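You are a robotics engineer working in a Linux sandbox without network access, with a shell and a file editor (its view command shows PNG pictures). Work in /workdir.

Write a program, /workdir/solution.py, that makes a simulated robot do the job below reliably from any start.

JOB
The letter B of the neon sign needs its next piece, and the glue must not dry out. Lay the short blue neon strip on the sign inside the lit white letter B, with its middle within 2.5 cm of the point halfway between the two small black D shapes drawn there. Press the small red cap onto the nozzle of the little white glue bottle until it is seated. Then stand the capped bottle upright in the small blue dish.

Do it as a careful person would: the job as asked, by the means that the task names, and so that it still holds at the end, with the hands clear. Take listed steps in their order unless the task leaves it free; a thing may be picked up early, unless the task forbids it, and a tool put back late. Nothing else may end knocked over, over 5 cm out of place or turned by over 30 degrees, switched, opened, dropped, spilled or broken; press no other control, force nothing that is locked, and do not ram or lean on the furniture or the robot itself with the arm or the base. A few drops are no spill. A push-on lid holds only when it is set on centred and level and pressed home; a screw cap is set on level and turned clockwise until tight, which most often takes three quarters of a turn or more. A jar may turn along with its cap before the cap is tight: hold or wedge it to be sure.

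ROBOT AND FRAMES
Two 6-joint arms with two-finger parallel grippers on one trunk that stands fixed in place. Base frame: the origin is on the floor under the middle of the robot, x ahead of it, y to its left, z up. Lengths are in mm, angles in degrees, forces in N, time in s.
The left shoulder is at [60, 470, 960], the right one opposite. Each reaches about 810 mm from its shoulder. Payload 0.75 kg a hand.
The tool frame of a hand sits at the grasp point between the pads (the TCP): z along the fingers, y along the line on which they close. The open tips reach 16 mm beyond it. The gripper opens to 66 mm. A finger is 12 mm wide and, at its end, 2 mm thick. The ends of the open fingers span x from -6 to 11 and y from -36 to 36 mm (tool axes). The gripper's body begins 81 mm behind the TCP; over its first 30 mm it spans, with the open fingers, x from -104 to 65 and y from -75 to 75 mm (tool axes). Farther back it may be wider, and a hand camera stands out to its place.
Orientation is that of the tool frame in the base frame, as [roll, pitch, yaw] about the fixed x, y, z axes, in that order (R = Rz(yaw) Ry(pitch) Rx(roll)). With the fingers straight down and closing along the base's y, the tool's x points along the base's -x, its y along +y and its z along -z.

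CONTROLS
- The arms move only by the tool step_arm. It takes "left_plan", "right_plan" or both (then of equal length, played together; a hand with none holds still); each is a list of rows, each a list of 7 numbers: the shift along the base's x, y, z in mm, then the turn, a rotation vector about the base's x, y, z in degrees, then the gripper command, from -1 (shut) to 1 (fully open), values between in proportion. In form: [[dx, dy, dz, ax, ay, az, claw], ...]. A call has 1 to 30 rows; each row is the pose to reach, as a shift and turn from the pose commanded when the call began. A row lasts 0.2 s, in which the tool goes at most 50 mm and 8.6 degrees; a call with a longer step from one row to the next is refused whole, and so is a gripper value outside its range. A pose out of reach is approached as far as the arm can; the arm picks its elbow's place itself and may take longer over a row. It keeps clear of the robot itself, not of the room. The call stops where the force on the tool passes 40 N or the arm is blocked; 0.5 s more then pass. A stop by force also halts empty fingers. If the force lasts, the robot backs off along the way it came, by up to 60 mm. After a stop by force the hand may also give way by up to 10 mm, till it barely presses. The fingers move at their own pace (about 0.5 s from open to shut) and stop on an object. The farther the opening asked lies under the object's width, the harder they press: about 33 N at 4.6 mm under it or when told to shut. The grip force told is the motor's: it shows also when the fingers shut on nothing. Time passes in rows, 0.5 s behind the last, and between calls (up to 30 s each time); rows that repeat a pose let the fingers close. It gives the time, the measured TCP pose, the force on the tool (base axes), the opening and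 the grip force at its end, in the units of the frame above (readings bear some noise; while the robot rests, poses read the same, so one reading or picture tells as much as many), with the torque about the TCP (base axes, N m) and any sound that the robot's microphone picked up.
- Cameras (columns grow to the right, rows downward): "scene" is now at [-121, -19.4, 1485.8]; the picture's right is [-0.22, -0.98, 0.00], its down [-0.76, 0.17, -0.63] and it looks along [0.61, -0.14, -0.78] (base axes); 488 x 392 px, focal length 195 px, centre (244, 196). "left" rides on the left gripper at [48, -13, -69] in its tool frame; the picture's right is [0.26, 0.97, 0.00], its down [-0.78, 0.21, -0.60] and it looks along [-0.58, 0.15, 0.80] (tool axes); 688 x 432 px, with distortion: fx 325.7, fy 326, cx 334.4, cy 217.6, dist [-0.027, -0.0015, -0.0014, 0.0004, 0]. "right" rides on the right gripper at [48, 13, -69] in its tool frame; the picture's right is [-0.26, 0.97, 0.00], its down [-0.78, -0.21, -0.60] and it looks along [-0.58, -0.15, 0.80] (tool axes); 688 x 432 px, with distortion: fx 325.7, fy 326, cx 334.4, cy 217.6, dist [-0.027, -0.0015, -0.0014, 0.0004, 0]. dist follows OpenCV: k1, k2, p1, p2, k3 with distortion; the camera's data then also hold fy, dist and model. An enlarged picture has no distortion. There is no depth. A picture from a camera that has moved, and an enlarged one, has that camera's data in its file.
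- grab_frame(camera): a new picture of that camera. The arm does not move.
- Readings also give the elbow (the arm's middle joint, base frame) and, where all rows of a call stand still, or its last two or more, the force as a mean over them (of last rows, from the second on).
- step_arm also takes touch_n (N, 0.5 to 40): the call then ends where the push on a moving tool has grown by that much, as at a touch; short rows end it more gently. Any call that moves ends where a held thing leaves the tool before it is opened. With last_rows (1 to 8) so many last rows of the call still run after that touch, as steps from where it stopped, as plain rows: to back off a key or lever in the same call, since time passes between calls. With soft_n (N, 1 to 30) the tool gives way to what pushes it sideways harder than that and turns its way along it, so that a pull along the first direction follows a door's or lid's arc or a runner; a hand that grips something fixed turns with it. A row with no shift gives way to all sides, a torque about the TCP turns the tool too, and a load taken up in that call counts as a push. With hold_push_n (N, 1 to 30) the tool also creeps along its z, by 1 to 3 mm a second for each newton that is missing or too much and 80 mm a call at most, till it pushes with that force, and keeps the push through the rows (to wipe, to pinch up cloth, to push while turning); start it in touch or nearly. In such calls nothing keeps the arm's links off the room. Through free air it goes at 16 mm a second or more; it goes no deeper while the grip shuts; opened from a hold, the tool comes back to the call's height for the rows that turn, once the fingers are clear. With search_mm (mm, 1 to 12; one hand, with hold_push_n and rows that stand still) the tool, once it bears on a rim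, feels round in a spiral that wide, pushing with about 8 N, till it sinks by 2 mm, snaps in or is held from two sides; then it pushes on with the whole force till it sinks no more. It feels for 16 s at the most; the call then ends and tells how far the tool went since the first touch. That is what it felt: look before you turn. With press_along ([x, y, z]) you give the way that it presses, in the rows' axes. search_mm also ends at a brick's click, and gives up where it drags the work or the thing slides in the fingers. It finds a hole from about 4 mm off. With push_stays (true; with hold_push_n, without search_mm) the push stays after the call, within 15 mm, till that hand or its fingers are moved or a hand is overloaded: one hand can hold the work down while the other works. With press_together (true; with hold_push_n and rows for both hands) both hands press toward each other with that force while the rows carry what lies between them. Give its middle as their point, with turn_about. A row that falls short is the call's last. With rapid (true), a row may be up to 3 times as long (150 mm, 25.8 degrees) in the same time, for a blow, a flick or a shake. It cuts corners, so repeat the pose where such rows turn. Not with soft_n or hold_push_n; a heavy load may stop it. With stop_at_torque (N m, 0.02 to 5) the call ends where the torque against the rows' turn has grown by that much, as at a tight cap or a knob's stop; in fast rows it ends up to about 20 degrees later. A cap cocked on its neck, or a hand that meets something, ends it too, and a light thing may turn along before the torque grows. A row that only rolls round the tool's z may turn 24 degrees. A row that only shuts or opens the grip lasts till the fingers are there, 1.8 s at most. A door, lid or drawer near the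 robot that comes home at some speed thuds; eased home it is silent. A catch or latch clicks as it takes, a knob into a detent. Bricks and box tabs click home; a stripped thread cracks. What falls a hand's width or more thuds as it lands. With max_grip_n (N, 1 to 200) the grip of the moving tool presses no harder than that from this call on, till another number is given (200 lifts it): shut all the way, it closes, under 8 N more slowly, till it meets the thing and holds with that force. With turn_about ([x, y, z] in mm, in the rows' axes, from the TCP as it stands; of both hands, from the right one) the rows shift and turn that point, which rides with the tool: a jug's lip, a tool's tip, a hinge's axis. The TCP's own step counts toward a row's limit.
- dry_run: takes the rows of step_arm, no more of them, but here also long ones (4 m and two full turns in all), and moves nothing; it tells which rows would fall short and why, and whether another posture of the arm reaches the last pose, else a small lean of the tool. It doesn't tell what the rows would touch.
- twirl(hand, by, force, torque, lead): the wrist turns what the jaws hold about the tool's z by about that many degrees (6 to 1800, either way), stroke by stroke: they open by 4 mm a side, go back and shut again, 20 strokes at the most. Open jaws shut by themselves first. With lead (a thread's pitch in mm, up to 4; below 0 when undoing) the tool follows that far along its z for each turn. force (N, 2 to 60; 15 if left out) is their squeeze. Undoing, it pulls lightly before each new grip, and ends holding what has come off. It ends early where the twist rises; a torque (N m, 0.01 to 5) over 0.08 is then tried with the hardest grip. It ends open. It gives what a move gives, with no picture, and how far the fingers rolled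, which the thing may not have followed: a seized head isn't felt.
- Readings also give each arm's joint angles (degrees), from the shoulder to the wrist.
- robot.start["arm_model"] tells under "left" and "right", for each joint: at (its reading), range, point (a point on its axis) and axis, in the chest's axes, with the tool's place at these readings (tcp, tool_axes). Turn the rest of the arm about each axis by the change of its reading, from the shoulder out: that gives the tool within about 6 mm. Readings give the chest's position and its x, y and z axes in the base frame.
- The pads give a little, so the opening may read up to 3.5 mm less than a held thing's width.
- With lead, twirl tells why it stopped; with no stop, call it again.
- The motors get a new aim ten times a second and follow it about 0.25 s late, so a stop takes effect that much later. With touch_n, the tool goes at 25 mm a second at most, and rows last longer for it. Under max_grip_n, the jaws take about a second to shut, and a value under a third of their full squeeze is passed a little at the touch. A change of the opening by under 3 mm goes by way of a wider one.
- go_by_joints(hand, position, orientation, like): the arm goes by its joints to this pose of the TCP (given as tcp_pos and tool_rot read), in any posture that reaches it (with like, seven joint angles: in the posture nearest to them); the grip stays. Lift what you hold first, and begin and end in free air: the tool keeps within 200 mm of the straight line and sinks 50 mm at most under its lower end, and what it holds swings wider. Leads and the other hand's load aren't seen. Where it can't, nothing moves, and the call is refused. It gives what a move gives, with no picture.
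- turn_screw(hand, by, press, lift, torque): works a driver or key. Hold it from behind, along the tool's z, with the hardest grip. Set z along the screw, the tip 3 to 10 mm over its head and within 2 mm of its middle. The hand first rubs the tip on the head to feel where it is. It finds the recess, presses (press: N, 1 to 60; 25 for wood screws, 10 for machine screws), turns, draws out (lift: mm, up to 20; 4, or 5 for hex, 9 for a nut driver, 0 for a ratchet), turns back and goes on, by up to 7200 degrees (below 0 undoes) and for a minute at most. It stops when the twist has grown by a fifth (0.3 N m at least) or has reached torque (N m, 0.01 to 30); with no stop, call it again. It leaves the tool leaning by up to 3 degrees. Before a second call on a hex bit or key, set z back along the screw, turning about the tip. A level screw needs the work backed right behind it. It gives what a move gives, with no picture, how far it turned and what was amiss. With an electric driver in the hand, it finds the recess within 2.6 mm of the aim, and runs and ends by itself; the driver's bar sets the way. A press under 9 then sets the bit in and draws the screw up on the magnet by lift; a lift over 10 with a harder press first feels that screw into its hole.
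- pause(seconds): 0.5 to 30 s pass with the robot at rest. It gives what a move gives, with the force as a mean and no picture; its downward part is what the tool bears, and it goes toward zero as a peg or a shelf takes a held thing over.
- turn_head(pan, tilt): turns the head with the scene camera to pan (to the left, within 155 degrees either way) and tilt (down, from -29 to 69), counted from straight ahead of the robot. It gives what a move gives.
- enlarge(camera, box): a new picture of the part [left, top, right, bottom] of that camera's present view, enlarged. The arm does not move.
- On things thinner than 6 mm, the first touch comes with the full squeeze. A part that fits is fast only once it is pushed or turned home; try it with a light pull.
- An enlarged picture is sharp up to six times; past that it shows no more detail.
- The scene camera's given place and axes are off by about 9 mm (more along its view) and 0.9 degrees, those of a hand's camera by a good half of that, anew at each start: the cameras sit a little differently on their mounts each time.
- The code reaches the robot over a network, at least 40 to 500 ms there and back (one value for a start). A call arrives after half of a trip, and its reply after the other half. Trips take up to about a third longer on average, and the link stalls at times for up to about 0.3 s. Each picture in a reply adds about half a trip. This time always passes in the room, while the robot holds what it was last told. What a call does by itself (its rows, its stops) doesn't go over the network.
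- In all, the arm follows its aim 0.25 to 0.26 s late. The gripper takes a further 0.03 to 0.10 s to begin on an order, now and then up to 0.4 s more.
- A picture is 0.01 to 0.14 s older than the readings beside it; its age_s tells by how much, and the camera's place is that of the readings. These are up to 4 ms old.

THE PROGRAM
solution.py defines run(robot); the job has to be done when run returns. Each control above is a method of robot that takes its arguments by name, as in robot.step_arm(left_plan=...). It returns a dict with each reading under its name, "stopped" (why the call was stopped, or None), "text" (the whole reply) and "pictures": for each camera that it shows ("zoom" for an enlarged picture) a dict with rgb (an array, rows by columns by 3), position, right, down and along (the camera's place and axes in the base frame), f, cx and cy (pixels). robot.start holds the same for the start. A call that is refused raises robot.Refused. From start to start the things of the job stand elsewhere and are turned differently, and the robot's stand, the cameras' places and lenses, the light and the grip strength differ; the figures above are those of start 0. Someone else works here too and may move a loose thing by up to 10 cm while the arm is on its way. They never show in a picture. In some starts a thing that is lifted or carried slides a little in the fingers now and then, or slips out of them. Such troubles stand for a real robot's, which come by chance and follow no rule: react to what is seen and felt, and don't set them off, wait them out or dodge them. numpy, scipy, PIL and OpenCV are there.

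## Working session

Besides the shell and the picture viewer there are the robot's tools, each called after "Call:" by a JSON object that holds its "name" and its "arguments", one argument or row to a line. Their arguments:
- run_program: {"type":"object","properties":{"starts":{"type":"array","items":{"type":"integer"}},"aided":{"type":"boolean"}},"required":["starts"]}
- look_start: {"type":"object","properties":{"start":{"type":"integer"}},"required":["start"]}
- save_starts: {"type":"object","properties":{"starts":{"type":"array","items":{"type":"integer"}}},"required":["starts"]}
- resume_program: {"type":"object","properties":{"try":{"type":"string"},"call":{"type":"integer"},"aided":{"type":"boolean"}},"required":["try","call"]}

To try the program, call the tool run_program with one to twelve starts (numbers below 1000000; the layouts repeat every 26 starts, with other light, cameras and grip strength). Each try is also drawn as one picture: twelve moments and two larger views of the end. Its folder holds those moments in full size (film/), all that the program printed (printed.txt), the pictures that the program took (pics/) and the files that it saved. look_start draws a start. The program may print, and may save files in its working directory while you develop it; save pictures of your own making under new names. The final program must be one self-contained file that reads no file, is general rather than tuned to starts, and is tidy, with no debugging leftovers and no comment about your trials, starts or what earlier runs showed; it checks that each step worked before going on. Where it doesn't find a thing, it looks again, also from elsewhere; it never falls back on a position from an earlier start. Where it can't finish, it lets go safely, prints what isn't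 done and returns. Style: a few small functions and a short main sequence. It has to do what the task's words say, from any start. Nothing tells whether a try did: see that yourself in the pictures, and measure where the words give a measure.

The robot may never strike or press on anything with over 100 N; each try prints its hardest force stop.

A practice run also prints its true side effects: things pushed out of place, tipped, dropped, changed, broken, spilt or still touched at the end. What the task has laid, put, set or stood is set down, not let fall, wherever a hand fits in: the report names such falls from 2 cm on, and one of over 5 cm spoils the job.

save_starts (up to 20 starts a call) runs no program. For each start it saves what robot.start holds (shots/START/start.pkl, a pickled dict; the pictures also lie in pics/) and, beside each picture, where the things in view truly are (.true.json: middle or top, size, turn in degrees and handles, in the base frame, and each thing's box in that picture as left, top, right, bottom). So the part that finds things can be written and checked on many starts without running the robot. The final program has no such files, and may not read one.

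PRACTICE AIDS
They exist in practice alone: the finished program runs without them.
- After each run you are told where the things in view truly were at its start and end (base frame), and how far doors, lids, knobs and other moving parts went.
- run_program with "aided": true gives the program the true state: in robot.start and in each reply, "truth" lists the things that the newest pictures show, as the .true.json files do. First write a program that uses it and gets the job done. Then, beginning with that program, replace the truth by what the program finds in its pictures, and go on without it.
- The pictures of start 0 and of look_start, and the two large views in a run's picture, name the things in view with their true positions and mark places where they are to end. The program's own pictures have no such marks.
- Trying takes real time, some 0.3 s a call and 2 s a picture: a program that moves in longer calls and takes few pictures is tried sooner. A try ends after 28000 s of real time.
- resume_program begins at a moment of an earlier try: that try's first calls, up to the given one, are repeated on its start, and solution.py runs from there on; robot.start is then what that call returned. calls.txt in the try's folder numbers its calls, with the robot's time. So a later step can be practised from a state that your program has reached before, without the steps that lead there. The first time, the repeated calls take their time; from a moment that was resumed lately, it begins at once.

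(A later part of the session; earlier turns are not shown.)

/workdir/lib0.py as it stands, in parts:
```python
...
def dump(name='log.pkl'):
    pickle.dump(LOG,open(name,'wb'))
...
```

Call:
{"name": "run_program", "arguments": {
  "starts": [0,26,3],
  "aided": true
}}

```text
start 0: the program ran to its end; ended at 137 s after 102 calls; force stops 0; side effects: none; picture: runs/004_start0/film.png
truly, at the start (base frame, mm): blue neon piece middle [578.0, -20.0, 860.0], turned 0.0 degrees; neon sign middle [578.0, -426.0, 857.0], turned -90.0 degrees; glue bottle middle [432.0, 52.0, 890.0], turned 13.0 degrees; dish for end caps top [388.0, 183.0, 854.0], turned 82.0 degrees; glue cap middle [380.0, -60.0, 866.0], turned -90.0 degrees; silicone end cap middle [350.0, -393.0, 857.0], turned -120.0 degrees; nearly used up roll of clear tape middle [572.0, 78.0, 873.0], turned -90.0 degrees; short jack lead middle [579.0, 166.0, 852.0]; iron cord middle [617.0, 140.0, 888.0]; yellow and black pliers middle [622.0, -171.0, 859.0], turned -67.0 degrees; power jack with screw terminals middle [612.0, 171.0, 856.0], turned 160.0 degrees; tube of solder wire middle [500.0, 370.0, 857.0], turned -4.0 degrees; moving handle of the yellow and black pliers middle [637.0, -158.0, 859.0], turned to -0.0 degrees (shut 0.0, open 32.0)
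truly, at the end (base frame, mm): blue neon piece middle [578.0, -20.0, 860.0], turned 0.0 degrees; neon sign middle [578.0, -426.0, 857.0], turned -90.0 degrees; glue bottle middle [432.0, 52.0, 890.0], turned 13.0 degrees; dish for end caps top [388.0, 183.0, 854.0], turned 82.0 degrees; silicone end cap middle [350.0, -393.0, 857.0], turned -120.0 degrees; neon flex end middle [360.0, -526.0, 865.0]; grinding wheel middle [373.0, 545.0, 915.0], turned to 0.0 degrees (shut 0.0, open 360.0); tube of solder wire middle [500.0, 370.0, 857.0], turned -4.0 degrees; glue cap middle [380.0, -60.0, 866.0], turned -90.0 degrees; longer bendable neon piece middle [534.0, -382.0, 860.0], turned -96.0 degrees; segment middle [533.0, -394.0, 860.0], turned to 0.0 degrees (shut -60.0, open 60.0); segment middle [532.0, -404.0, 860.0], turned to 0.0 degrees (shut -60.0, open 60.0); segment middle [531.0, -415.0, 860.0], turned to 0.0 degrees (shut -60.0, open 60.0); short jack lead middle [579.0, 166.0, 852.0]; nearly used up roll of clear tape middle [572.0, 78.0, 873.0], turned -90.0 degrees; iron cord middle [617.0, 140.0, 888.0]
truly, parts that move: moving handle of the yellow and black pliers turns from 0 (shut) to 32 (open) degrees: -0 at the start, -0 to -0 on the way, -0 at the end; grinding wheel turns from 0 (shut) to 360 (open) degrees: 0 at the start, 0 to 0 on the way, 0 at the end; soldering station switch turns from -12 (shut) to 12 (open) degrees: 12 at the start, 12 to 12 on the way, 12 at the end; temperature dial turns from 0 (shut) to 270 (open) degrees: 180 at the start, 180 to 180 on the way, 180 at the end; moving handle of the black side pliers turns from 0 (shut) to 32 (open) degrees: 0 at the start, 0 to 0 on the way, 0 at the end; moving handle of the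 long nose pliers turns from 0 (shut) to 32 (open) degrees: 0 at the start, 0 to 0 on the way, 0 at the end; segment turns from -60 (shut) to 60 (open) degrees: 0 at the start, 0 to 0 on the way, 0 at the end; segment turns from -60 (shut) to 60 (open) degrees: 0 at the start, 0 to 0 on the way, 0 at the end
o l d [-6.4 61.  12.1] at [469.2 188.6 984.8] lag [  1.3   1.3 -12.9] [0.2 2.4 0.4] F [15.1, -9.6, 1.5] w 66.0 0.0  t 91.7 str 572
go l d [-95.8 -95.2  13.5] at [373.4  94.8 999.6] lag [  1.3   2.7 -11.6] [ 0.8  1.7 -0.5] F [13.1, -13.8, 3.8] w 66.0 0.0  t 94.1 str 514
go l d [ 89.2 -72.1 -10.3] at [ 458.1   23.  1001.8] lag [-3.2  3.   0.8] [-0.   1.3 -0.1] F [-17.9, 16.0, -6.7] w 66.0 0.0  t 96.7 str 588
go l d [-144.3  -47.5  -12.2] at [316.1 -23.4 988.9] lag [-0.9  4.1  0.2] [ 0.1  0.2 -1. ] F [-4.7, 20.7, -4.1] w 66.0 0.1  t 100.1 str 556
go l d [ 53.7 125.8  38.6] at [ 370.9   96.3 1013.3] lag [  0.2  -2.  -14.1] [0.7 1.  0.2] F [9.9, -11.6, -1.3] w 66.0 0.1  t 102.9 str 522
go l d [-19.5 -79.9 -20.2] at [ 348.7   22.4 1007.5] lag [-2.5  4.   0.4] [-0.3  0.9  0.1] F [-9.9, 15.7, -4.7] w 66.0 0.0  t 105.1 str 545
go l d [  4.3 128.4 -14.1] at [354.7 148.5 984.7] lag [-0.7  1.6 -8.4] [ 0.6  2.  -0.4] F [10.8, -12.7, 2.6] w 66.0 0.0  t 107.5 str 454
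go l d [-10.1 -70.4   6.4] at [ 343.1   80.7 1001.2] lag [-2.2  4.3  1.7] [-0.5  0.7 -0.5] F [-9.0, 13.2, -5.4] w 66.0 0.1  t 109.7 str 504
go l d [ -3.6 -10.4   4.1] at [ 338.5   68.5 1005.2] lag [-3.3  2.4  1.6] [-0.3  0.5 -0.1] F [-7.4, 7.2, -2.1] w 66.0 0.1  t 111.8 str 516
go l d [ 11.3 -21.3   6.8] at [ 350.4   46.2 1011.2] lag [-2.6  1.4  0.9] [-0.6  0.1 -0.1] F [-15.2, 15.5, -7.2] w 66.0 0.1  t 114.1 str 557
go l d [126.7 115.1 -12.1] at [477.6 160.7 990.5] lag [-2.1  0.8 -7.7] [ 0.4  2.4 -0.5] F [5.2, -2.6, -0.5] w 66.0 0.1  t 117.1 str 512
go l d [-128.4  -85.4    1.8] at [ 348.6   77.6 1001.5] lag [-2.7  3.1  1.4] [-0.6  0.6 -0.2] F [-10.6, 17.0, -7.0] w 66.0 0.1  t 119.9 str 542
go l d [72.6 39.  -0.1] at [420.7 114.4 992. ] lag [-3.2  0.9 -8. ] [0.5 2.2 0.1] F [-5.9, 5.1, -2.8] w 66.0 0.1  t 122.3 str 538
go l d [ 87.7 -41.5  -7.2] at [509.7  74.4 996.1] lag [-1.9  2.4  3.3] [-0.7  0.1 -0.4] F [2.0, -1.2, 5.7] w 66.0 0.1  t 125.4 str 521
go l d [-107.3  -27.8   45.6] at [ 404.7   47.2 1038.7] lag [0.4 3.  0.4] [-0.4  0.1 -0.4] F [-12.7, 21.2, -10.1] w 66.0 0.0  t 127.8 str 580
go l d [-80.5 -33.8   1.1] at [ 323.3    9.3 1024.7] lag [ -0.5  -1.1 -14.8] [ 1.3  1.5 -0.1] F [8.2, -18.1, 3.4] w 66.0 0.0  t 130.6 str 511
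go l d [ 43.9  43.5 -29.8] at [ 365.1   54.6 1010.7] lag [-2.7  0.7  1. ] [-0.4 -0.1 -0.3] F [-13.5, 16.5, -7.7] w 66.0 0.1  t 133.6 str 558
away l d [-107.8  246.1   70.3] at [ 262.7  296.9 1080.8] lag [ 2.7 -3.1  0.8] [-0.6  0.  -0.2] F [7.3, -6.3, 4.0] w 66.0 0.0  t 136.6 str 416

start 26: the program ran to its end; ended at 119 s after 102 calls; force stops 0; side effects: none; picture: runs/004_start26/film.png
truly, at the start (base frame, mm): blue neon piece middle [578.0, -20.0, 860.0], turned 0.0 degrees; neon sign middle [578.0, -426.0, 857.0], turned -90.0 degrees; glue bottle middle [432.0, 52.0, 890.0], turned 13.0 degrees; dish for end caps top [388.0, 183.0, 854.0], turned 82.0 degrees; glue cap middle [380.0, -60.0, 866.0], turned -90.0 degrees; nearly used up roll of clear tape middle [572.0, 78.0, 873.0], turned -90.0 degrees; short jack lead middle [579.0, 166.0, 852.0]; tube of solder wire middle [500.0, 370.0, 857.0], turned -4.0 degrees; iron cord middle [617.0, 140.0, 888.0]; silicone end cap middle [350.0, -393.0, 857.0], turned -120.0 degrees; power jack with screw terminals middle [612.0, 171.0, 856.0], turned 160.0 degrees; orange side pliers middle [655.0, 222.0, 855.0], turned 11.0 degrees; moving handle of the orange side pliers middle [643.0, 242.0, 855.0], turned to 0.0 degrees (shut 0.0, open 32.0); grinding wheel middle [373.0, 545.0, 915.0], turned to 0.0 degrees (shut 0.0, open 360.0); cap of the black marker middle [538.0, 507.0, 986.0], turned -152.0 degrees; yellow and black pliers middle [622.0, -171.0, 859.0], turned -67.0 degrees
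truly, at the end (base frame, mm): blue neon piece middle [578.0, -20.0, 860.0], turned 0.0 degrees; neon sign middle [578.0, -426.0, 857.0], turned -90.0 degrees; glue bottle middle [432.0, 52.0, 890.0], turned 13.0 degrees; dish for end caps top [388.0, 183.0, 854.0], turned 82.0 degrees; silicone end cap middle [350.0, -393.0, 857.0], turned -120.0 degrees; neon flex end middle [361.0, -526.0, 865.0]; grinding wheel middle [373.0, 545.0, 915.0], turned to 0.0 degrees (shut 0.0, open 360.0); tube of solder wire middle [500.0, 370.0, 857.0], turned -4.0 degrees; glue cap middle [380.0, -60.0, 866.0], turned -90.0 degrees; longer bendable neon piece middle [534.0, -382.0, 860.0], turned -96.0 degrees; segment middle [533.0, -394.0, 860.0], turned to 0.0 degrees (shut -60.0, open 60.0); segment middle [532.0, -404.0, 860.0], turned to 0.0 degrees (shut -60.0, open 60.0); segment middle [531.0, -414.0, 860.0], turned to 0.0 degrees (shut -60.0, open 60.0); white pen cup top [568.0, 488.0, 854.0], turned -90.0 degrees; short jack lead middle [579.0, 166.0, 852.0]; nearly used up roll of clear tape middle [572.0, 78.0, 873.0], turned -90.0 degrees
truly, parts that move: moving handle of the orange side pliers turns from 0 (shut) to 32 (open) degrees: 0 at the start, 0 to 0 on the way, 0 at the end; grinding wheel turns from 0 (shut) to 360 (open) degrees: 0 at the start, 0 to 0 on the way, 0 at the end; moving handle of the yellow and black pliers turns from 0 (shut) to 32 (open) degrees: -0 at the start, -0 to -0 on the way, -0 at the end; soldering station switch turns from -12 (shut) to 12 (open) degrees: 12 at the start, 12 to 12 on the way, 12 at the end; moving handle of the black side pliers turns from 0 (shut) to 32 (open) degrees: 0 at the start, 0 to 0 on the way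, 0 at the end; temperature dial turns from 0 (shut) to 270 (open) degrees: 180 at the start, 180 to 180 on the way, 180 at the end; moving handle of the long nose pliers turns from 0 (shut) to 32 (open) degrees: 0 at the start, 0 to 0 on the way, 0 at the end; segment turns from -60 (shut) to 60 (open) degrees: 0 at the start, 0 to 0 on the way, 0 at the end
o l d [-6.4 61.  12.1] at [468.9 187.3 984.8] lag [  1.    0.  -12.9] [0.1 1.9 0.4] F [11.7, -7.6, -0.5] w 65.9 0.0  t 79.5 str 571
go l d [-95.8 -95.2  13.5] at [372.9  95.  999. ] lag [  0.8   2.9 -12.2] [ 0.8  1.4 -0.4] F [14.1, -15.2, 4.1] w 65.9 0.1  t 81.6 str 513
go l d [ 89.2 -72.1 -10.3] at [458.2  21.6 998.3] lag [-3.1  1.6 -2.7] [-0.2  1.   0. ] F [-20.6, 18.5, -8.0] w 65.9 0.1  t 83.8 str 586
go l d [-144.3  -47.5  -12.2] at [315.9 -24.4 987.5] lag [-1.1  3.1 -1.2] [ 0.  -0.  -0.8] F [-4.4, 20.3, -4.2] w 65.9 0.1  t 86.9 str 556
go l d [ 53.7 125.8  38.6] at [ 372.2   98.  1012. ] lag [  1.5  -0.3 -15.4] [0.9 1.  0.1] F [5.4, -7.2, -2.9] w 65.9 0.0  t 89.3 str 522
go l d [-19.5 -79.9 -20.2] at [ 351.4   22.3 1006.5] lag [ 0.2  3.9 -0.6] [-0.2  0.6  0.4] F [-9.2, 16.0, -3.5] w 65.9 0.1  t 91.2 str 546
go l d [  4.3 128.4 -14.1] at [356.4 145.2 985.1] lag [ 1.  -1.7 -8. ] [ 0.8  1.9 -0.2] F [11.2, -11.9, 2.5] w 65.9 0.0  t 93.3 str 458
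go l d [-10.1 -70.4   6.4] at [ 345.2   79.4 1000.5] lag [-0.1  3.   1. ] [-0.6  0.4 -0.5] F [-7.3, 14.5, -4.1] w 65.9 0.1  t 95.1 str 505
go l d [ -3.6 -10.4   4.1] at [ 339.9   68.  1004.4] lag [-1.9  1.9  0.8] [-0.3  0.2  0.1] F [-11.0, 12.9, -5.4] w 65.9 0.0  t 96.8 str 516
go l d [ 11.3 -21.3   6.8] at [ 350.5   46.2 1010.4] lag [-2.5  1.4  0.1] [-0.2  0.1 -0.2] F [-14.5, 17.2, -7.0] w 65.9 0.1  t 98.7 str 558
go l d [126.7 115.1 -12.1] at [477.9 159.8 985. ] lag [ -1.8  -0.1 -13.2] [ 0.4  2.2 -0.1] F [13.9, -7.5, 1.6] w 65.9 0.0  t 101.4 str 509
go l d [-128.4  -85.4    1.8] at [ 352.    76.3 1000.1] lag [0.7 1.8 0. ] [-0.7  0.4 -0.1] F [-11.1, 17.4, -5.9] w 65.9 0.1  t 103.8 str 544
go l d [72.6 39.  -0.1] at [421.8 114.9 986.5] lag [ -2.1   1.4 -13.5] [ 1.   2.2 -0.2] F [5.4, -6.2, -0.4] w 65.9 0.1  t 105.9 str 537
go l d [ 87.7 -41.5  -7.2] at [510.3  75.3 992.1] lag [-1.3  3.3 -0.7] [-0.2  0.6 -0.8] F [-1.3, 2.2, 3.8] w 65.9 0.1  t 108.5 str 522
go l d [-107.3  -27.8   45.6] at [ 403.    45.7 1039.6] lag [-1.3  1.5  1.3] [-0.3  0.1 -0.7] F [-13.5, 21.6, -8.8] w 65.9 0.0  t 110.6 str 581
go l d [-80.5 -33.8   1.1] at [ 326.4   10.9 1024.8] lag [  2.6   0.5 -14.7] [ 1.2  1.1 -0.1] F [8.7, -17.4, 3.8] w 65.9 0.0  t 113.1 str 510
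go l d [ 43.9  43.5 -29.8] at [ 365.4   54.8 1009.3] lag [-2.4  0.9 -0.4] [-0.3 -0.1 -0.5] F [-13.1, 17.4, -6.6] w 65.9 0.1  t 115.8 str 558
away l d [-107.8  246.1   70.3] at [ 262.6  297.  1082.2] lag [ 2.6 -3.   2.2] [-0.4  0.  -0.2] F [7.9, -7.2, 4.2] w 65.9 0.1  t 118.4 str 417

start 3: the program ran to its end; ended at 142 s after 102 calls; force stops 0; side effects: none; picture: runs/004_start3/film.png
truly, at the start (base frame, mm): blue neon piece middle [528.0, 30.0, 860.0], turned 0.0 degrees; neon sign middle [528.0, -376.0, 857.0], turned -90.0 degrees; glue bottle middle [350.0, 107.0, 890.0], turned -41.0 degrees; dish for end caps top [361.0, 199.0, 854.0], turned -85.0 degrees; glue cap middle [330.0, -10.0, 866.0], turned -90.0 degrees; nearly used up roll of clear tape middle [522.0, 128.0, 873.0], turned -90.0 degrees; yellow bottle top middle [526.0, 148.0, 855.0], turned -90.0 degrees; short jack lead middle [529.0, 216.0, 852.0]; iron cord middle [567.0, 190.0, 888.0]; power jack with screw terminals middle [562.0, 221.0, 856.0], turned 160.0 degrees; tube of solder wire middle [450.0, 420.0, 857.0], turned -4.0 degrees; silicone end cap middle [300.0, -343.0, 857.0], turned -120.0 degrees; orange side pliers middle [605.0, 272.0, 855.0], turned 11.0 degrees; moving handle of the orange side pliers middle [593.0, 292.0, 855.0], turned to 0.0 degrees (shut 0.0, open 32.0); yellow and black pliers middle [572.0, -121.0, 859.0], turned -67.0 degrees; moving handle of the yellow and black pliers middle [587.0, -108.0, 859.0], turned to -0.0 degrees (shut 0.0, open 32.0)
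truly, at the end (base frame, mm): blue neon piece middle [528.0, 30.0, 860.0], turned 0.0 degrees; neon sign middle [528.0, -376.0, 857.0], turned -90.0 degrees; glue bottle middle [350.0, 107.0, 890.0], turned -41.0 degrees; dish for end caps top [361.0, 199.0, 854.0], turned -85.0 degrees; silicone end cap middle [300.0, -343.0, 857.0], turned -120.0 degrees; neon flex end middle [311.0, -476.0, 865.0]; tube of solder wire middle [450.0, 420.0, 857.0], turned -4.0 degrees; longer bendable neon piece middle [484.0, -332.0, 860.0], turned -96.0 degrees; segment middle [483.0, -344.0, 860.0], turned to 0.0 degrees (shut -60.0, open 60.0); segment middle [482.0, -354.0, 860.0], turned to 0.0 degrees (shut -60.0, open 60.0); segment middle [481.0, -364.0, 860.0], turned to 0.0 degrees (shut -60.0, open 60.0); grinding wheel middle [323.0, 595.0, 915.0], turned to 0.0 degrees (shut 0.0, open 360.0); short jack lead middle [529.0, 216.0, 852.0]; nearly used up roll of clear tape middle [522.0, 128.0, 873.0], turned -90.0 degrees; iron cord middle [567.0, 190.0, 888.0]; glue cap middle [330.0, -10.0, 866.0], turned -90.0 degrees
truly, parts that move: moving handle of the orange side pliers turns from 0 (shut) to 32 (open) degrees: 0 at the start, 0 to 0 on the way, 0 at the end; moving handle of the yellow and black pliers turns from 0 (shut) to 32 (open) degrees: -0 at the start, -0 to -0 on the way, -0 at the end; grinding wheel turns from 0 (shut) to 360 (open) degrees: 0 at the start, 0 to 0 on the way, 0 at the end; soldering station switch turns from -12 (shut) to 12 (open) degrees: 12 at the start, 12 to 12 on the way, 12 at the end; moving handle of the black side pliers turns from 0 (shut) to 32 (open) degrees: 0 at the start, 0 to 0 on the way, 0 at the end; temperature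 dial turns from 0 (shut) to 270 (open) degrees: 180 at the start, 180 to 180 on the way, 180 at the end; moving handle of the long nose pliers turns from 0 (shut) to 32 (open) degrees: 0 at the start, 0 to 0 on the way, 0 at the end; segment turns from -60 (shut) to 60 (open) degrees: 0 at the start, 0 to 0 on the way, 0 at the end
10
go l d [-95.8 -95.2  13.5] at [ 324.9  140.8 1001.6] lag [ 2.8 -1.3 -9.6] [ 0.8  1.3 -0.2] F [12.1, -12.2, 2.9] w 65.9 0.1  t 95.6 str 456
go l d [ 89.2 -72.1 -10.3] at [409.3  72.4 998.4] lag [-2.   2.4 -2.6] [-0.   0.9 -0.3] F [-15.8, 13.3, -6.4] w 65.9 0.0  t 98.3 str 522
go l d [-144.3  -47.5  -12.2] at [265.3  26.8 988.7] lag [-1.7  4.3 -0. ] [ 0.  -0.2 -0.7] F [-2.7, 18.4, -3.7] w 65.9 0.0  t 101.7 str 499
go l d [ 53.7 125.8  38.6] at [ 320.4  146.7 1017.9] lag [-0.3 -1.6 -9.5] [1.  0.9 0.2] F [6.1, -8.6, -1.7] w 65.9 0.0  t 104.6 str 463
go l d [-19.5 -79.9 -20.2] at [ 298.2   74.6 1007.7] lag [-3.   6.2  0.6] [-0.2  0.5  0.4] F [-7.3, 15.1, -3.4] w 65.9 0.0  t 106.9 str 482
go l d [  4.3 128.4 -14.1] at [303.4 196.  988.3] lag [-2.  -0.9 -4.8] [0.5 1.6 0. ] F [10.5, -12.9, 2.5] w 65.9 0.0  t 109.4 str 396
go l d [-10.1 -70.4   6.4] at [ 293.2  131.  1001. ] lag [-2.1  4.6  1.5] [-0.3  0.3 -0.3] F [-5.8, 13.6, -5.6] w 65.9 0.1  t 111.6 str 444
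go l d [ 171.3 -104.    29.3] at [ 465.7   24.2 1025.6] lag [-0.9  1.8 -3.2] [ 0.   1.  -0.4] F [-15.0, 12.7, -4.1] w 65.9 0.1  t 114.5 str 554
go l d [-174.8   93.7  -25.2] at [295.1 115.8 993.6] lag [  3.3  -0.3 -10. ] [0.4 1.1 0.2] F [9.8, -11.6, -0.1] w 65.9 0.0  t 117.4 str 457
go l d [ 11.3 -21.3   6.8] at [ 301.1   97.4 1009.8] lag [-1.9  2.6 -0.5] [-0.4 -0.  -0.2] F [-12.4, 12.9, -5.8] w 65.9 0.0  t 119.7 str 494
go l d [126.7 115.1 -12.1] at [428.8 209.7 998.6] lag [-0.9 -0.2  0.4] [-0.4  0.9 -0.3] F [7.8, -4.1, 5.4] w 65.9 0.1  t 122.8 str 451
go l d [-128.4  -85.4    1.8] at [ 301.   128.  1002.9] lag [-0.3  3.5  2.8] [-0.6  0.5  0.1] F [-9.3, 14.3, -6.0] w 65.9 0.0  t 125.6 str 482
go l d [72.6 39.  -0.1] at [373.  163.6 994.5] lag [-0.9  0.1 -5.5] [ 0.5  1.7 -0.1] F [2.2, -2.8, -1.0] w 65.9 0.1  t 128.1 str 477
go l d [ 87.7 -41.5  -7.2] at [462.7 124.2 997.3] lag [1.1 2.2 4.5] [-0.9 -0.2 -0.6] F [3.3, -0.8, 7.4] w 65.9 0.1  t 131.2 str 458
go l d [-43.6 -45.1  28.5] at [ 419.2   78.4 1019.1] lag [ 1.2  1.5 -2.1] [ 0.1 -0.2 -0.1] F [-16.5, 19.6, -9.2] w 65.9 0.1  t 133.8 str 568
go l d [-63.7  17.3  17.1] at [ 356.3   92.1 1022.3] lag [  2.   -2.1 -16. ] [ 1.   1.  -0.2] F [13.2, -19.7, 6.2] w 65.9 0.1  t 136.1 str 521
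go l d [-80.5 -33.8   1.1] at [ 274.5   59.5 1028.1] lag [  0.7  -0.9 -11.4] [1.  1.1 0.4] F [6.7, -18.2, 3.6] w 65.9 0.0  t 139.0 str 455
away l d [-13.8 239.6  40.5] at [ 262.4  296.  1081.6] lag [ 2.4 -4.   1.6] [-0.2 -0.1 -0.3] F [8.8, -9.3, 5.9] w 65.9 0.0  t 142.1 str 417
```

```bash
cd /workdir; cat > an.py <<'E'
import pickle,cv2,numpy as np
def load(run):
    L=pickle.load(open(f'/workdir/runs/{run}/log.pkl','rb'))
    out=[]
    for tag,r in L:
        if 'cam' in r:
            p=list(r['pictures'].values())[0]; p=dict(p); p['bgr']=cv2.imdecode(p['png'],1); p['rgb']=p['bgr'][...,::-1].copy(); p['tag']=tag; p['cam']=r['cam']; p['state']=r['state']; p['truth']=r.get('truth'); p['reply']=r
            out.append(p)
    return L,out
def sheet(ims,cols,name='/workdir/v/a.png',w=None):
    if w: ims=[cv2.resize(i,(w,int(round(i.shape[0]*w/i.shape[1]))),interpolation=cv2.INTER_AREA) for i in ims]
    H=max(i.shape[0] for i in ims);W=max(i.shape[1] for i in ims)
    ims=[cv2.copyMakeBorder(i,0,H-i.shape[0],0,W-i.shape[1],0) for i in ims]
    while len(ims)%cols: ims.append(np.zeros_like(ims[0]))
    cv2.imwrite(name,np.vstack([np.hstack(ims[k:k+cols]) for k in range(0,len(ims),cols)]))
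E
python3 - <<'E'
from an import *
L,P=load('004_start0')
print(len(P), P[0]['reply'].keys())
sheet([P[i]['bgr'] for i in (0,1,2,3,22,24,26,28,30)],3,w=600)
E
```

```text
49 dict_keys(['stopped', 'taken', 'truth', 'pictures', 'state', 'cam'])
```

View /workdir/v/a.png

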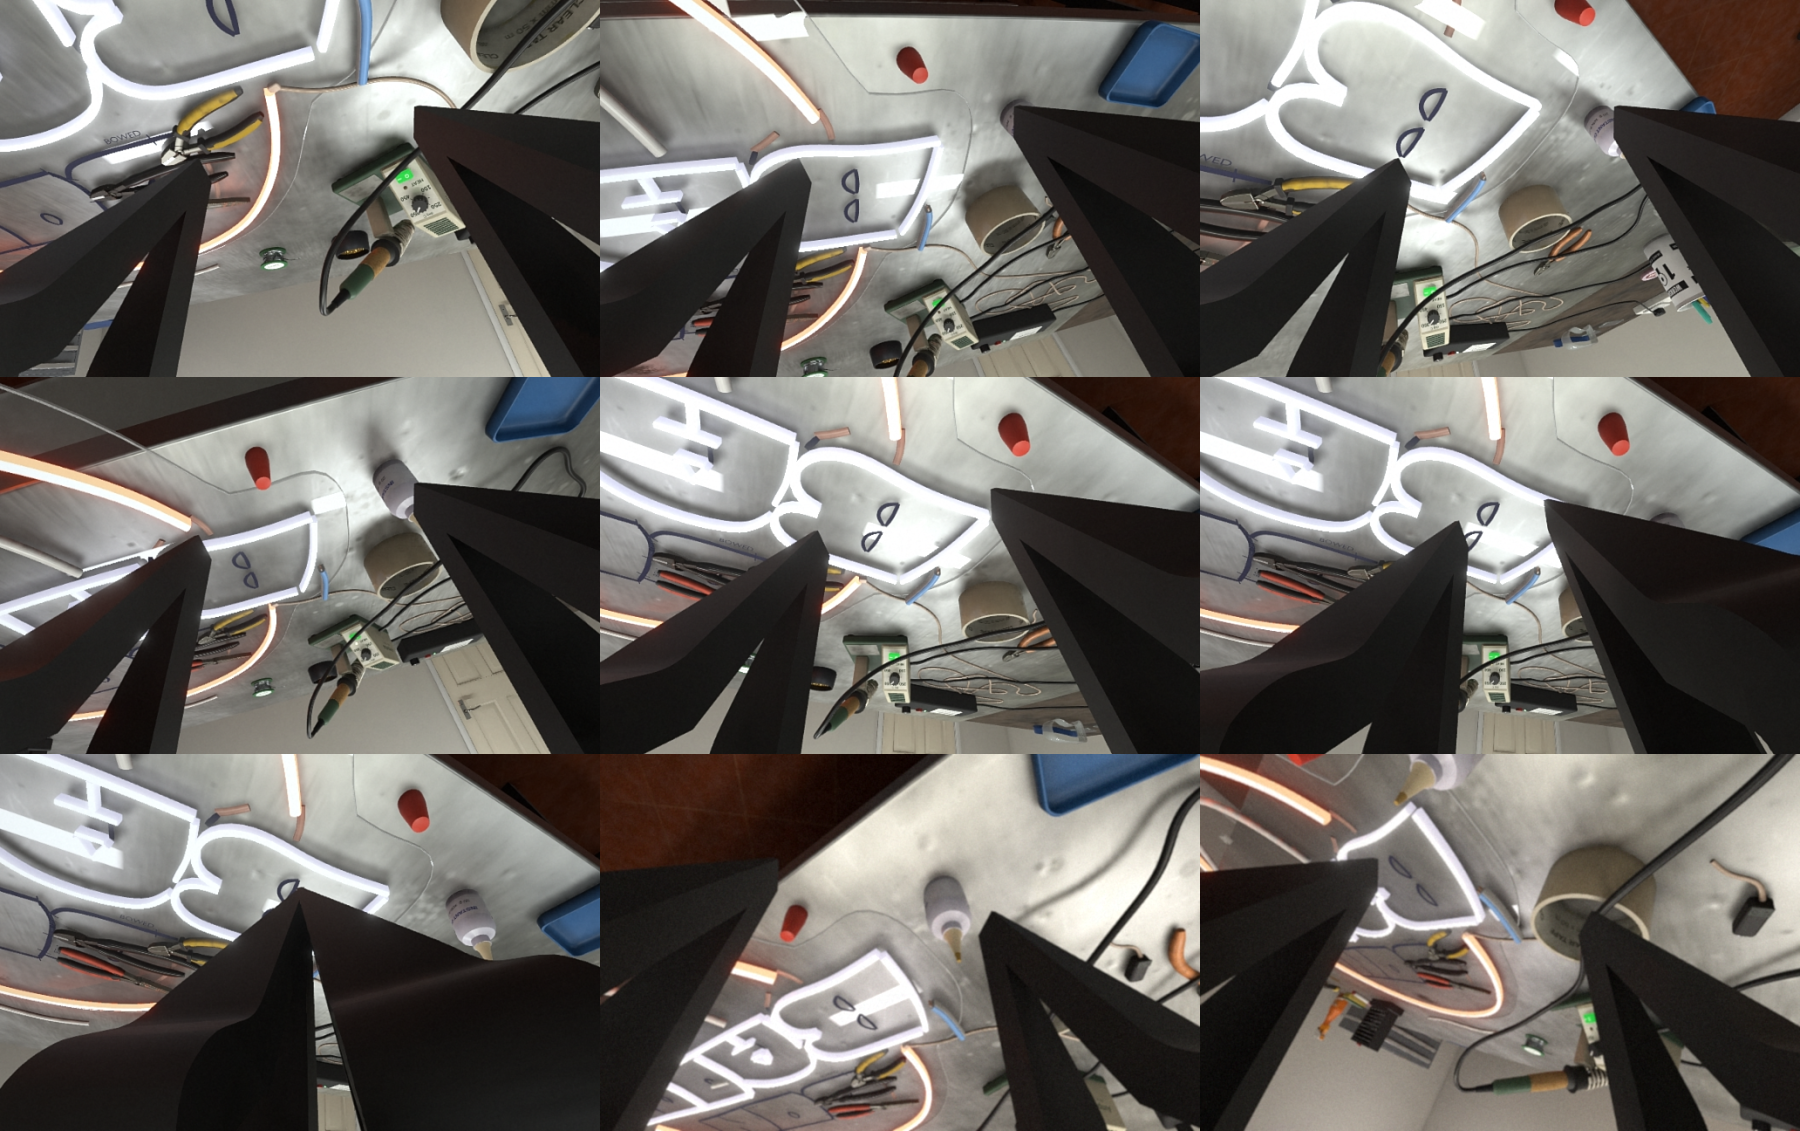

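```bash
cd /workdir; cat > boxfit.py <<'E'
from an import *
from scipy.spatial.transform import Rotation as Rot
from scipy.optimize import least_squares
import itertools
def camR(p):
    M=np.array([p['right'],p['down'],p['along']]).T
    return Rot.from_matrix(M).as_matrix()
def proj(p,R,c,X):
    q=(X-c)@R; x=q[:,:2]/q[:,2:]
    if 'dist' in p:
        k1,k2,p1,p2,k3=p['dist']; r2=(x**2).sum(1); a=1+k1*r2+k2*r2**2
        x=np.c_[x[:,0]*a+2*p1*x[:,0]*x[:,1]+p2*(r2+2*x[:,0]**2),x[:,1]*a+p1*(r2+2*x[:,1]**2)+2*p2*x[:,0]*x[:,1]]
    return x*[p['f'],p.get('fy',p['f'])]+[p['cx'],p['cy']]
def corners(t):
    s=np.array(t['size'])/2
    C=np.array(list(itertools.product([-1,1],repeat=3)))*s
    return C@Rot.from_euler('z',t['yaw'],degrees=True).as_matrix().T+t['centre']
def fit(p,show=False):
    H,W=p['bgr'].shape[:2]
    T=[t for t in p['truth'] if 'box' in t and 'centre' in t and len(t.get('size',[]))==3 and t.get('tilt')==0 and t['name']!='neon sign']
    R0=camR(p);c0=p['position']
    def res(x):
        R=Rot.from_rotvec(x[:3]).as_matrix()@R0; out=[]
        for t in T:
            u=proj(p,R,c0+x[3:],corners(t)); b=np.r_[u.min(0),u.max(0)]; bb=np.array(t['box'],float)
            ok=(bb>0)&(bb<[W,H,W,H])
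            out.append((b-bb)*ok)
        return np.concatenate(out+[x[3:]/100,x[:3]])
    r=least_squares(res,np.zeros(6),x_scale=[.01]*3+[1]*3,loss='soft_l1')
    if show:
        for t,e in zip(T,r.fun[:-6].reshape(-1,4)): print('   ',t['name'],e.round(1))
    return r.x,len(T),np.sqrt(np.mean(r.fun**2))
if __name__=='__main__':
    L,P=load('004_start0')
    for i,p in enumerate(P[:12]):
        x,n,e=fit(p,i<3); print(i,n,round(e,2),np.degrees(x[:3]).round(1),x[3:].round(1))
E
python3 boxfit.py
```

```text
0 0 0.0 [0. 0. 0.] [0. 0. 0.]
1 0 0.0 [0. 0. 0.] [0. 0. 0.]
2 0 0.0 [0. 0. 0.] [0. 0. 0.]
3 0 0.0 [0. 0. 0.] [0. 0. 0.]
4 0 0.0 [0. 0. 0.] [0. 0. 0.]
5 0 0.0 [0. 0. 0.] [0. 0. 0.]
6 0 0.0 [0. 0. 0.] [0. 0. 0.]
7 0 0.0 [0. 0. 0.] [0. 0. 0.]
8 0 0.0 [0. 0. 0.] [0. 0. 0.]
9 0 0.0 [0. 0. 0.] [0. 0. 0.]
10 0 0.0 [0. 0. 0.] [0. 0. 0.]
11 0 0.0 [0. 0. 0.] [0. 0. 0.]
```

```bash
cd /workdir; python3 - <<'E'
from an import *
L,P=load('004_start0')
print(P[0]['truth'][:3], P[0]['reply']['taken'])
E
ls runs/004_start0/pics | head -12; cat runs/004_start0/pics/002*json
```

```text
[{'name': 'blue neon piece', 'centre': [578.0, -20.0, 860.0], 'size': [79.0, 11.0, 12.0], 'yaw': 0.0, 'tilt': 0, 'foot_top_z': [854.0, 865.0]}, {'name': 'neon sign', 'centre': [578.0, -426.0, 857.0], 'size': [882.0, 720.0, 15.0], 'yaw': -90.0, 'tilt': 0, 'foot_top_z': [850.0, 865.0]}, {'name': 'glue bottle', 'centre': [432.0, 52.0, 890.0], 'size': [31.0, 31.0, 80.0], 'yaw': 13.0, 'tilt': 0, 'foot_top_z': [850.0, 930.0]}] 
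000_left.json
000_left.png
000_right.json
000_right.png
000_scene.json
000_scene.png
003_right.json
003_right.png
006_right.json
006_right.png
008_right.json
008_right.pngcat: 'runs/004_start0/pics/002*json': No such file or directory
```

```bash
cd /workdir; cat > sfm.py <<'E'
from an import *
import sys
from scipy.spatial.transform import Rotation as Rot
from scipy.optimize import least_squares
from scipy.sparse import lil_matrix
from boxfit import camR,proj
def norm(p,uv):
    K=np.array([[p['f'],0,p['cx']],[0,p.get('fy',p['f']),p['cy']],[0,0,1]])
    return cv2.undistortPoints(np.asarray(uv,float).reshape(-1,1,2),K,np.array(p.get('dist',np.zeros(5)))).reshape(-1,2)
def feats(p,mask):
    g=cv2.cvtColor(p['bgr'],cv2.COLOR_BGR2GRAY)
    s=cv2.SIFT_create(3000,contrastThreshold=0.012)
    k,d=s.detectAndCompute(g,mask)
    d=np.sqrt(d/d.sum(1,keepdims=True))
    return norm(p,[q.pt for q in k]),d
def tri(cs,ds):
    A=np.zeros((3,3));b=np.zeros(3)
    for c,d in zip(cs,ds):
        M=np.eye(3)-np.outer(d,d);A+=M;b+=M@c
    return np.linalg.solve(A+1e-9*np.eye(3),b)
def ba(Rs,cs,X,ci,pi,uv,R0,c0,iters=15,fixed=None,sp=15.,sr=0.1,hub=1.0):
    n=len(Rs); f=326.
    lam=1e-4
    for it in range(iters):
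        q=np.einsum('nij,ni->nj',Rs[ci],X[pi]-cs[ci]); z=q[:,2]
        e=(q[:,:2]/z[:,None]-uv)*f
        en=np.linalg.norm(e,axis=1); w=1/(1+(en/hub)**2); w[z<10]=0
        Jq=np.zeros((len(z),2,3));Jq[:,0,0]=Jq[:,1,1]=f/z;Jq[:,:,2]=-f*q[:,:2]/z[:,None]**2
        JX=np.einsum('nak,nik->nai',Jq,Rs[ci]); d=X[pi]-cs[ci]
        Jr=np.cross(JX,d[:,None,:])
        Jc=np.concatenate([Jr,-JX],2)
        U=np.zeros((n,6,6));V=np.zeros((len(X),3,3));gc=np.zeros((n,6));gp=np.zeros((len(X),3))
        np.add.at(U,ci,np.einsum('n,nai,naj->nij',w,Jc,Jc));np.add.at(V,pi,np.einsum('n,nai,naj->nij',w,JX,JX))
        np.add.at(gc,ci,np.einsum('n,nai,na->ni',w,Jc,e));np.add.at(gp,pi,np.einsum('n,nai,na->ni',w,JX,e))
        pr=np.r_[[1/sr**2]*3,[1/sp**2]*3]*0.25
        for k in range(n):
            U[k]+=np.diag(pr); gc[k]+=pr*np.r_[Rot.from_matrix(Rs[k]@R0[k].T).as_rotvec(),cs[k]-c0[k]]
        V+=np.eye(3)*1e-4
        if fixed:
            for j,x in fixed.items(): V[j]+=np.eye(3)*4; gp[j]+=4*(X[j]-x)
        Vi=np.linalg.inv(V)
        W=np.zeros((n,6,len(X),3)); Wb=np.einsum('n,nai,naj->nij',w,Jc,JX)
        W[ci,:,pi,:]=Wb
        W=W.reshape(n*6,len(X),3); WV=np.einsum('apk,pkl->apl',W,Vi).reshape(n*6,-1); W=W.reshape(n*6,-1)
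        S=-WV@W.T
        for k in range(n): S[6*k:6*k+6,6*k:6*k+6]+=U[k]
        dc=np.linalg.solve(S,-(gc.ravel()-WV@gp.ravel()))
        dX=-np.einsum('pij,pj->pi',Vi,gp+(W.T@dc).reshape(-1,3))
        dc=dc.reshape(n,6)
        Rs=Rot.from_rotvec(dc[:,:3]).as_matrix()@Rs; cs=cs+dc[:,3:]; X=X+np.clip(dX,-30,30)
    return Rs,cs,X,en
def solve(run):
    L,P=load(run); P=[p for p in P if p['tag']=='pic']
    masks={}
    for c in ('left','right'):
        g=np.percentile(np.array([cv2.cvtColor(p['bgr'],cv2.COLOR_BGR2GRAY) for p in P if p['cam']==c]),85,axis=0)
        masks[c]=cv2.erode((g>70).astype(np.uint8),np.ones((11,11),np.uint8))
    F=[feats(p,masks[p['cam']]) for p in P]
    R0=np.array([camR(p) for p in P]);c0=np.array([p['position'] for p in P])
    par={}
    def find(a):
        while par.setdefault(a,a)!=a: par[a]=par[par[a]]; a=par[a]
        return a
    for i in range(len(P)):
        for j in range(i):
            S=F[i][1]@F[j][1].T; b=S.argmax(1); s=np.sort(S,1)[:,-2:]
            D=np.sqrt(np.maximum(2-2*s,1e-9))
            a=np.nonzero((D[:,1]<0.8*D[:,0])&(S.argmax(0)[b]==np.arange(len(b))))[0]; b=b[a]
            if len(a)<15: continue
            E,m=cv2.findEssentialMat(F[i][0][a],F[j][0][b],np.eye(3),cv2.USAC_MAGSAC,0.999,1.0/326)
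            if E is None or m.sum()<15: continue
            _,R,t,m=cv2.recoverPose(E[:3],F[i][0][a],F[j][0][b],np.eye(3),mask=m)
            if Rot.from_matrix(R.T@R0[j].T@R0[i]).magnitude()>0.2 or (m>0).sum()<12: continue
            for x,y in zip(a[m.ravel()>0],b[m.ravel()>0]): par[find((i,x))]=find((j,y))
    G={}
    for k in list(par): G.setdefault(find(k),[]).append(k)
    tr=[g for g in G.values() if len(g)>=3 and len({i for i,_ in g})==len(g)]
    X=[];ci=[];pi=[];uv=[]
    for g in tr:
        ds=[R0[i]@np.r_[F[i][0][k],1] for i,k in g]; ds=[d/np.linalg.norm(d) for d in ds]
        x=tri([c0[i] for i,_ in g],ds)
        if not (780<x[2]<1050 and np.linalg.norm(x-c0[g[0][0]])<700 and min((x-c0[i])@d for (i,_),d in zip(g,ds))>60): continue
        for i,k in g: ci.append(i);pi.append(len(X));uv.append(F[i][0][k])
        X.append(x)
    # landmark: cap centroid
    T={t['name']:t for p in P for t in p['truth']}
    X,ci,pi,uv=map(np.array,(X,ci,pi,uv))
    Rs,cs=R0.copy(),c0.copy()
    for hub in (20,8,3,1,0.7): Rs,cs,X,en=ba(Rs,cs,X,ci,pi,uv,R0,c0,6,hub=hub)
    print(run,len(X),len(ci),'med',np.median(en),'inl',(en<1.5).mean(),np.bincount(ci[en<1.5]))
    good=np.bincount(pi,en<1.0)>=4
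    pickle.dump(dict(Rs=Rs,cs=cs,X=X,good=good,R0=R0,c0=c0,ci=ci,pi=pi,uv=uv,en=en),open(f'runs/{run}/sfm.pkl','wb'))
if __name__=='__main__':
    for r in sys.argv[1:]: solve(r)
E
time python3 sfm.py 004_start0 004_start26 004_start3
```

```text
004_start0 1594 7604 med 0.3523788730381293 inl 0.8959758022093635 [ 92 202 125 136 123 163 145  81  79 131 125 199 150 128  45 190  72 155
 153 158 187 214  78 280 216  93  96  13 218 129  67 208 258 122 232 270
 189  61 303 145 154 224 178 226]
004_start26 1585 7634 med 0.37827998058388335 inl 0.8848572177102436 [ 99 214 116 153 128 165 151 100  62 133 151 195 141 153  58 189  84 138
 158 134 187 183  95 249 184 118  87   6 197 120  72 172 267 125 239 291
 145  58 302 132 166 211 196 231]
004_start3 1489 7136 med 0.3428608880561752 inl 0.8916760089686099 [ 42 216 125 162 121 164 164  45 136 112 187 183 180  36 202 170 177 156
 188 202 236  30 222 105  83  82  11 192 130  90 192 196 116 195  93 194
 171  62 210 163 157 121 162 182]
real	2m43.351s
user	5m13.219s
sys	0m2.920s
```

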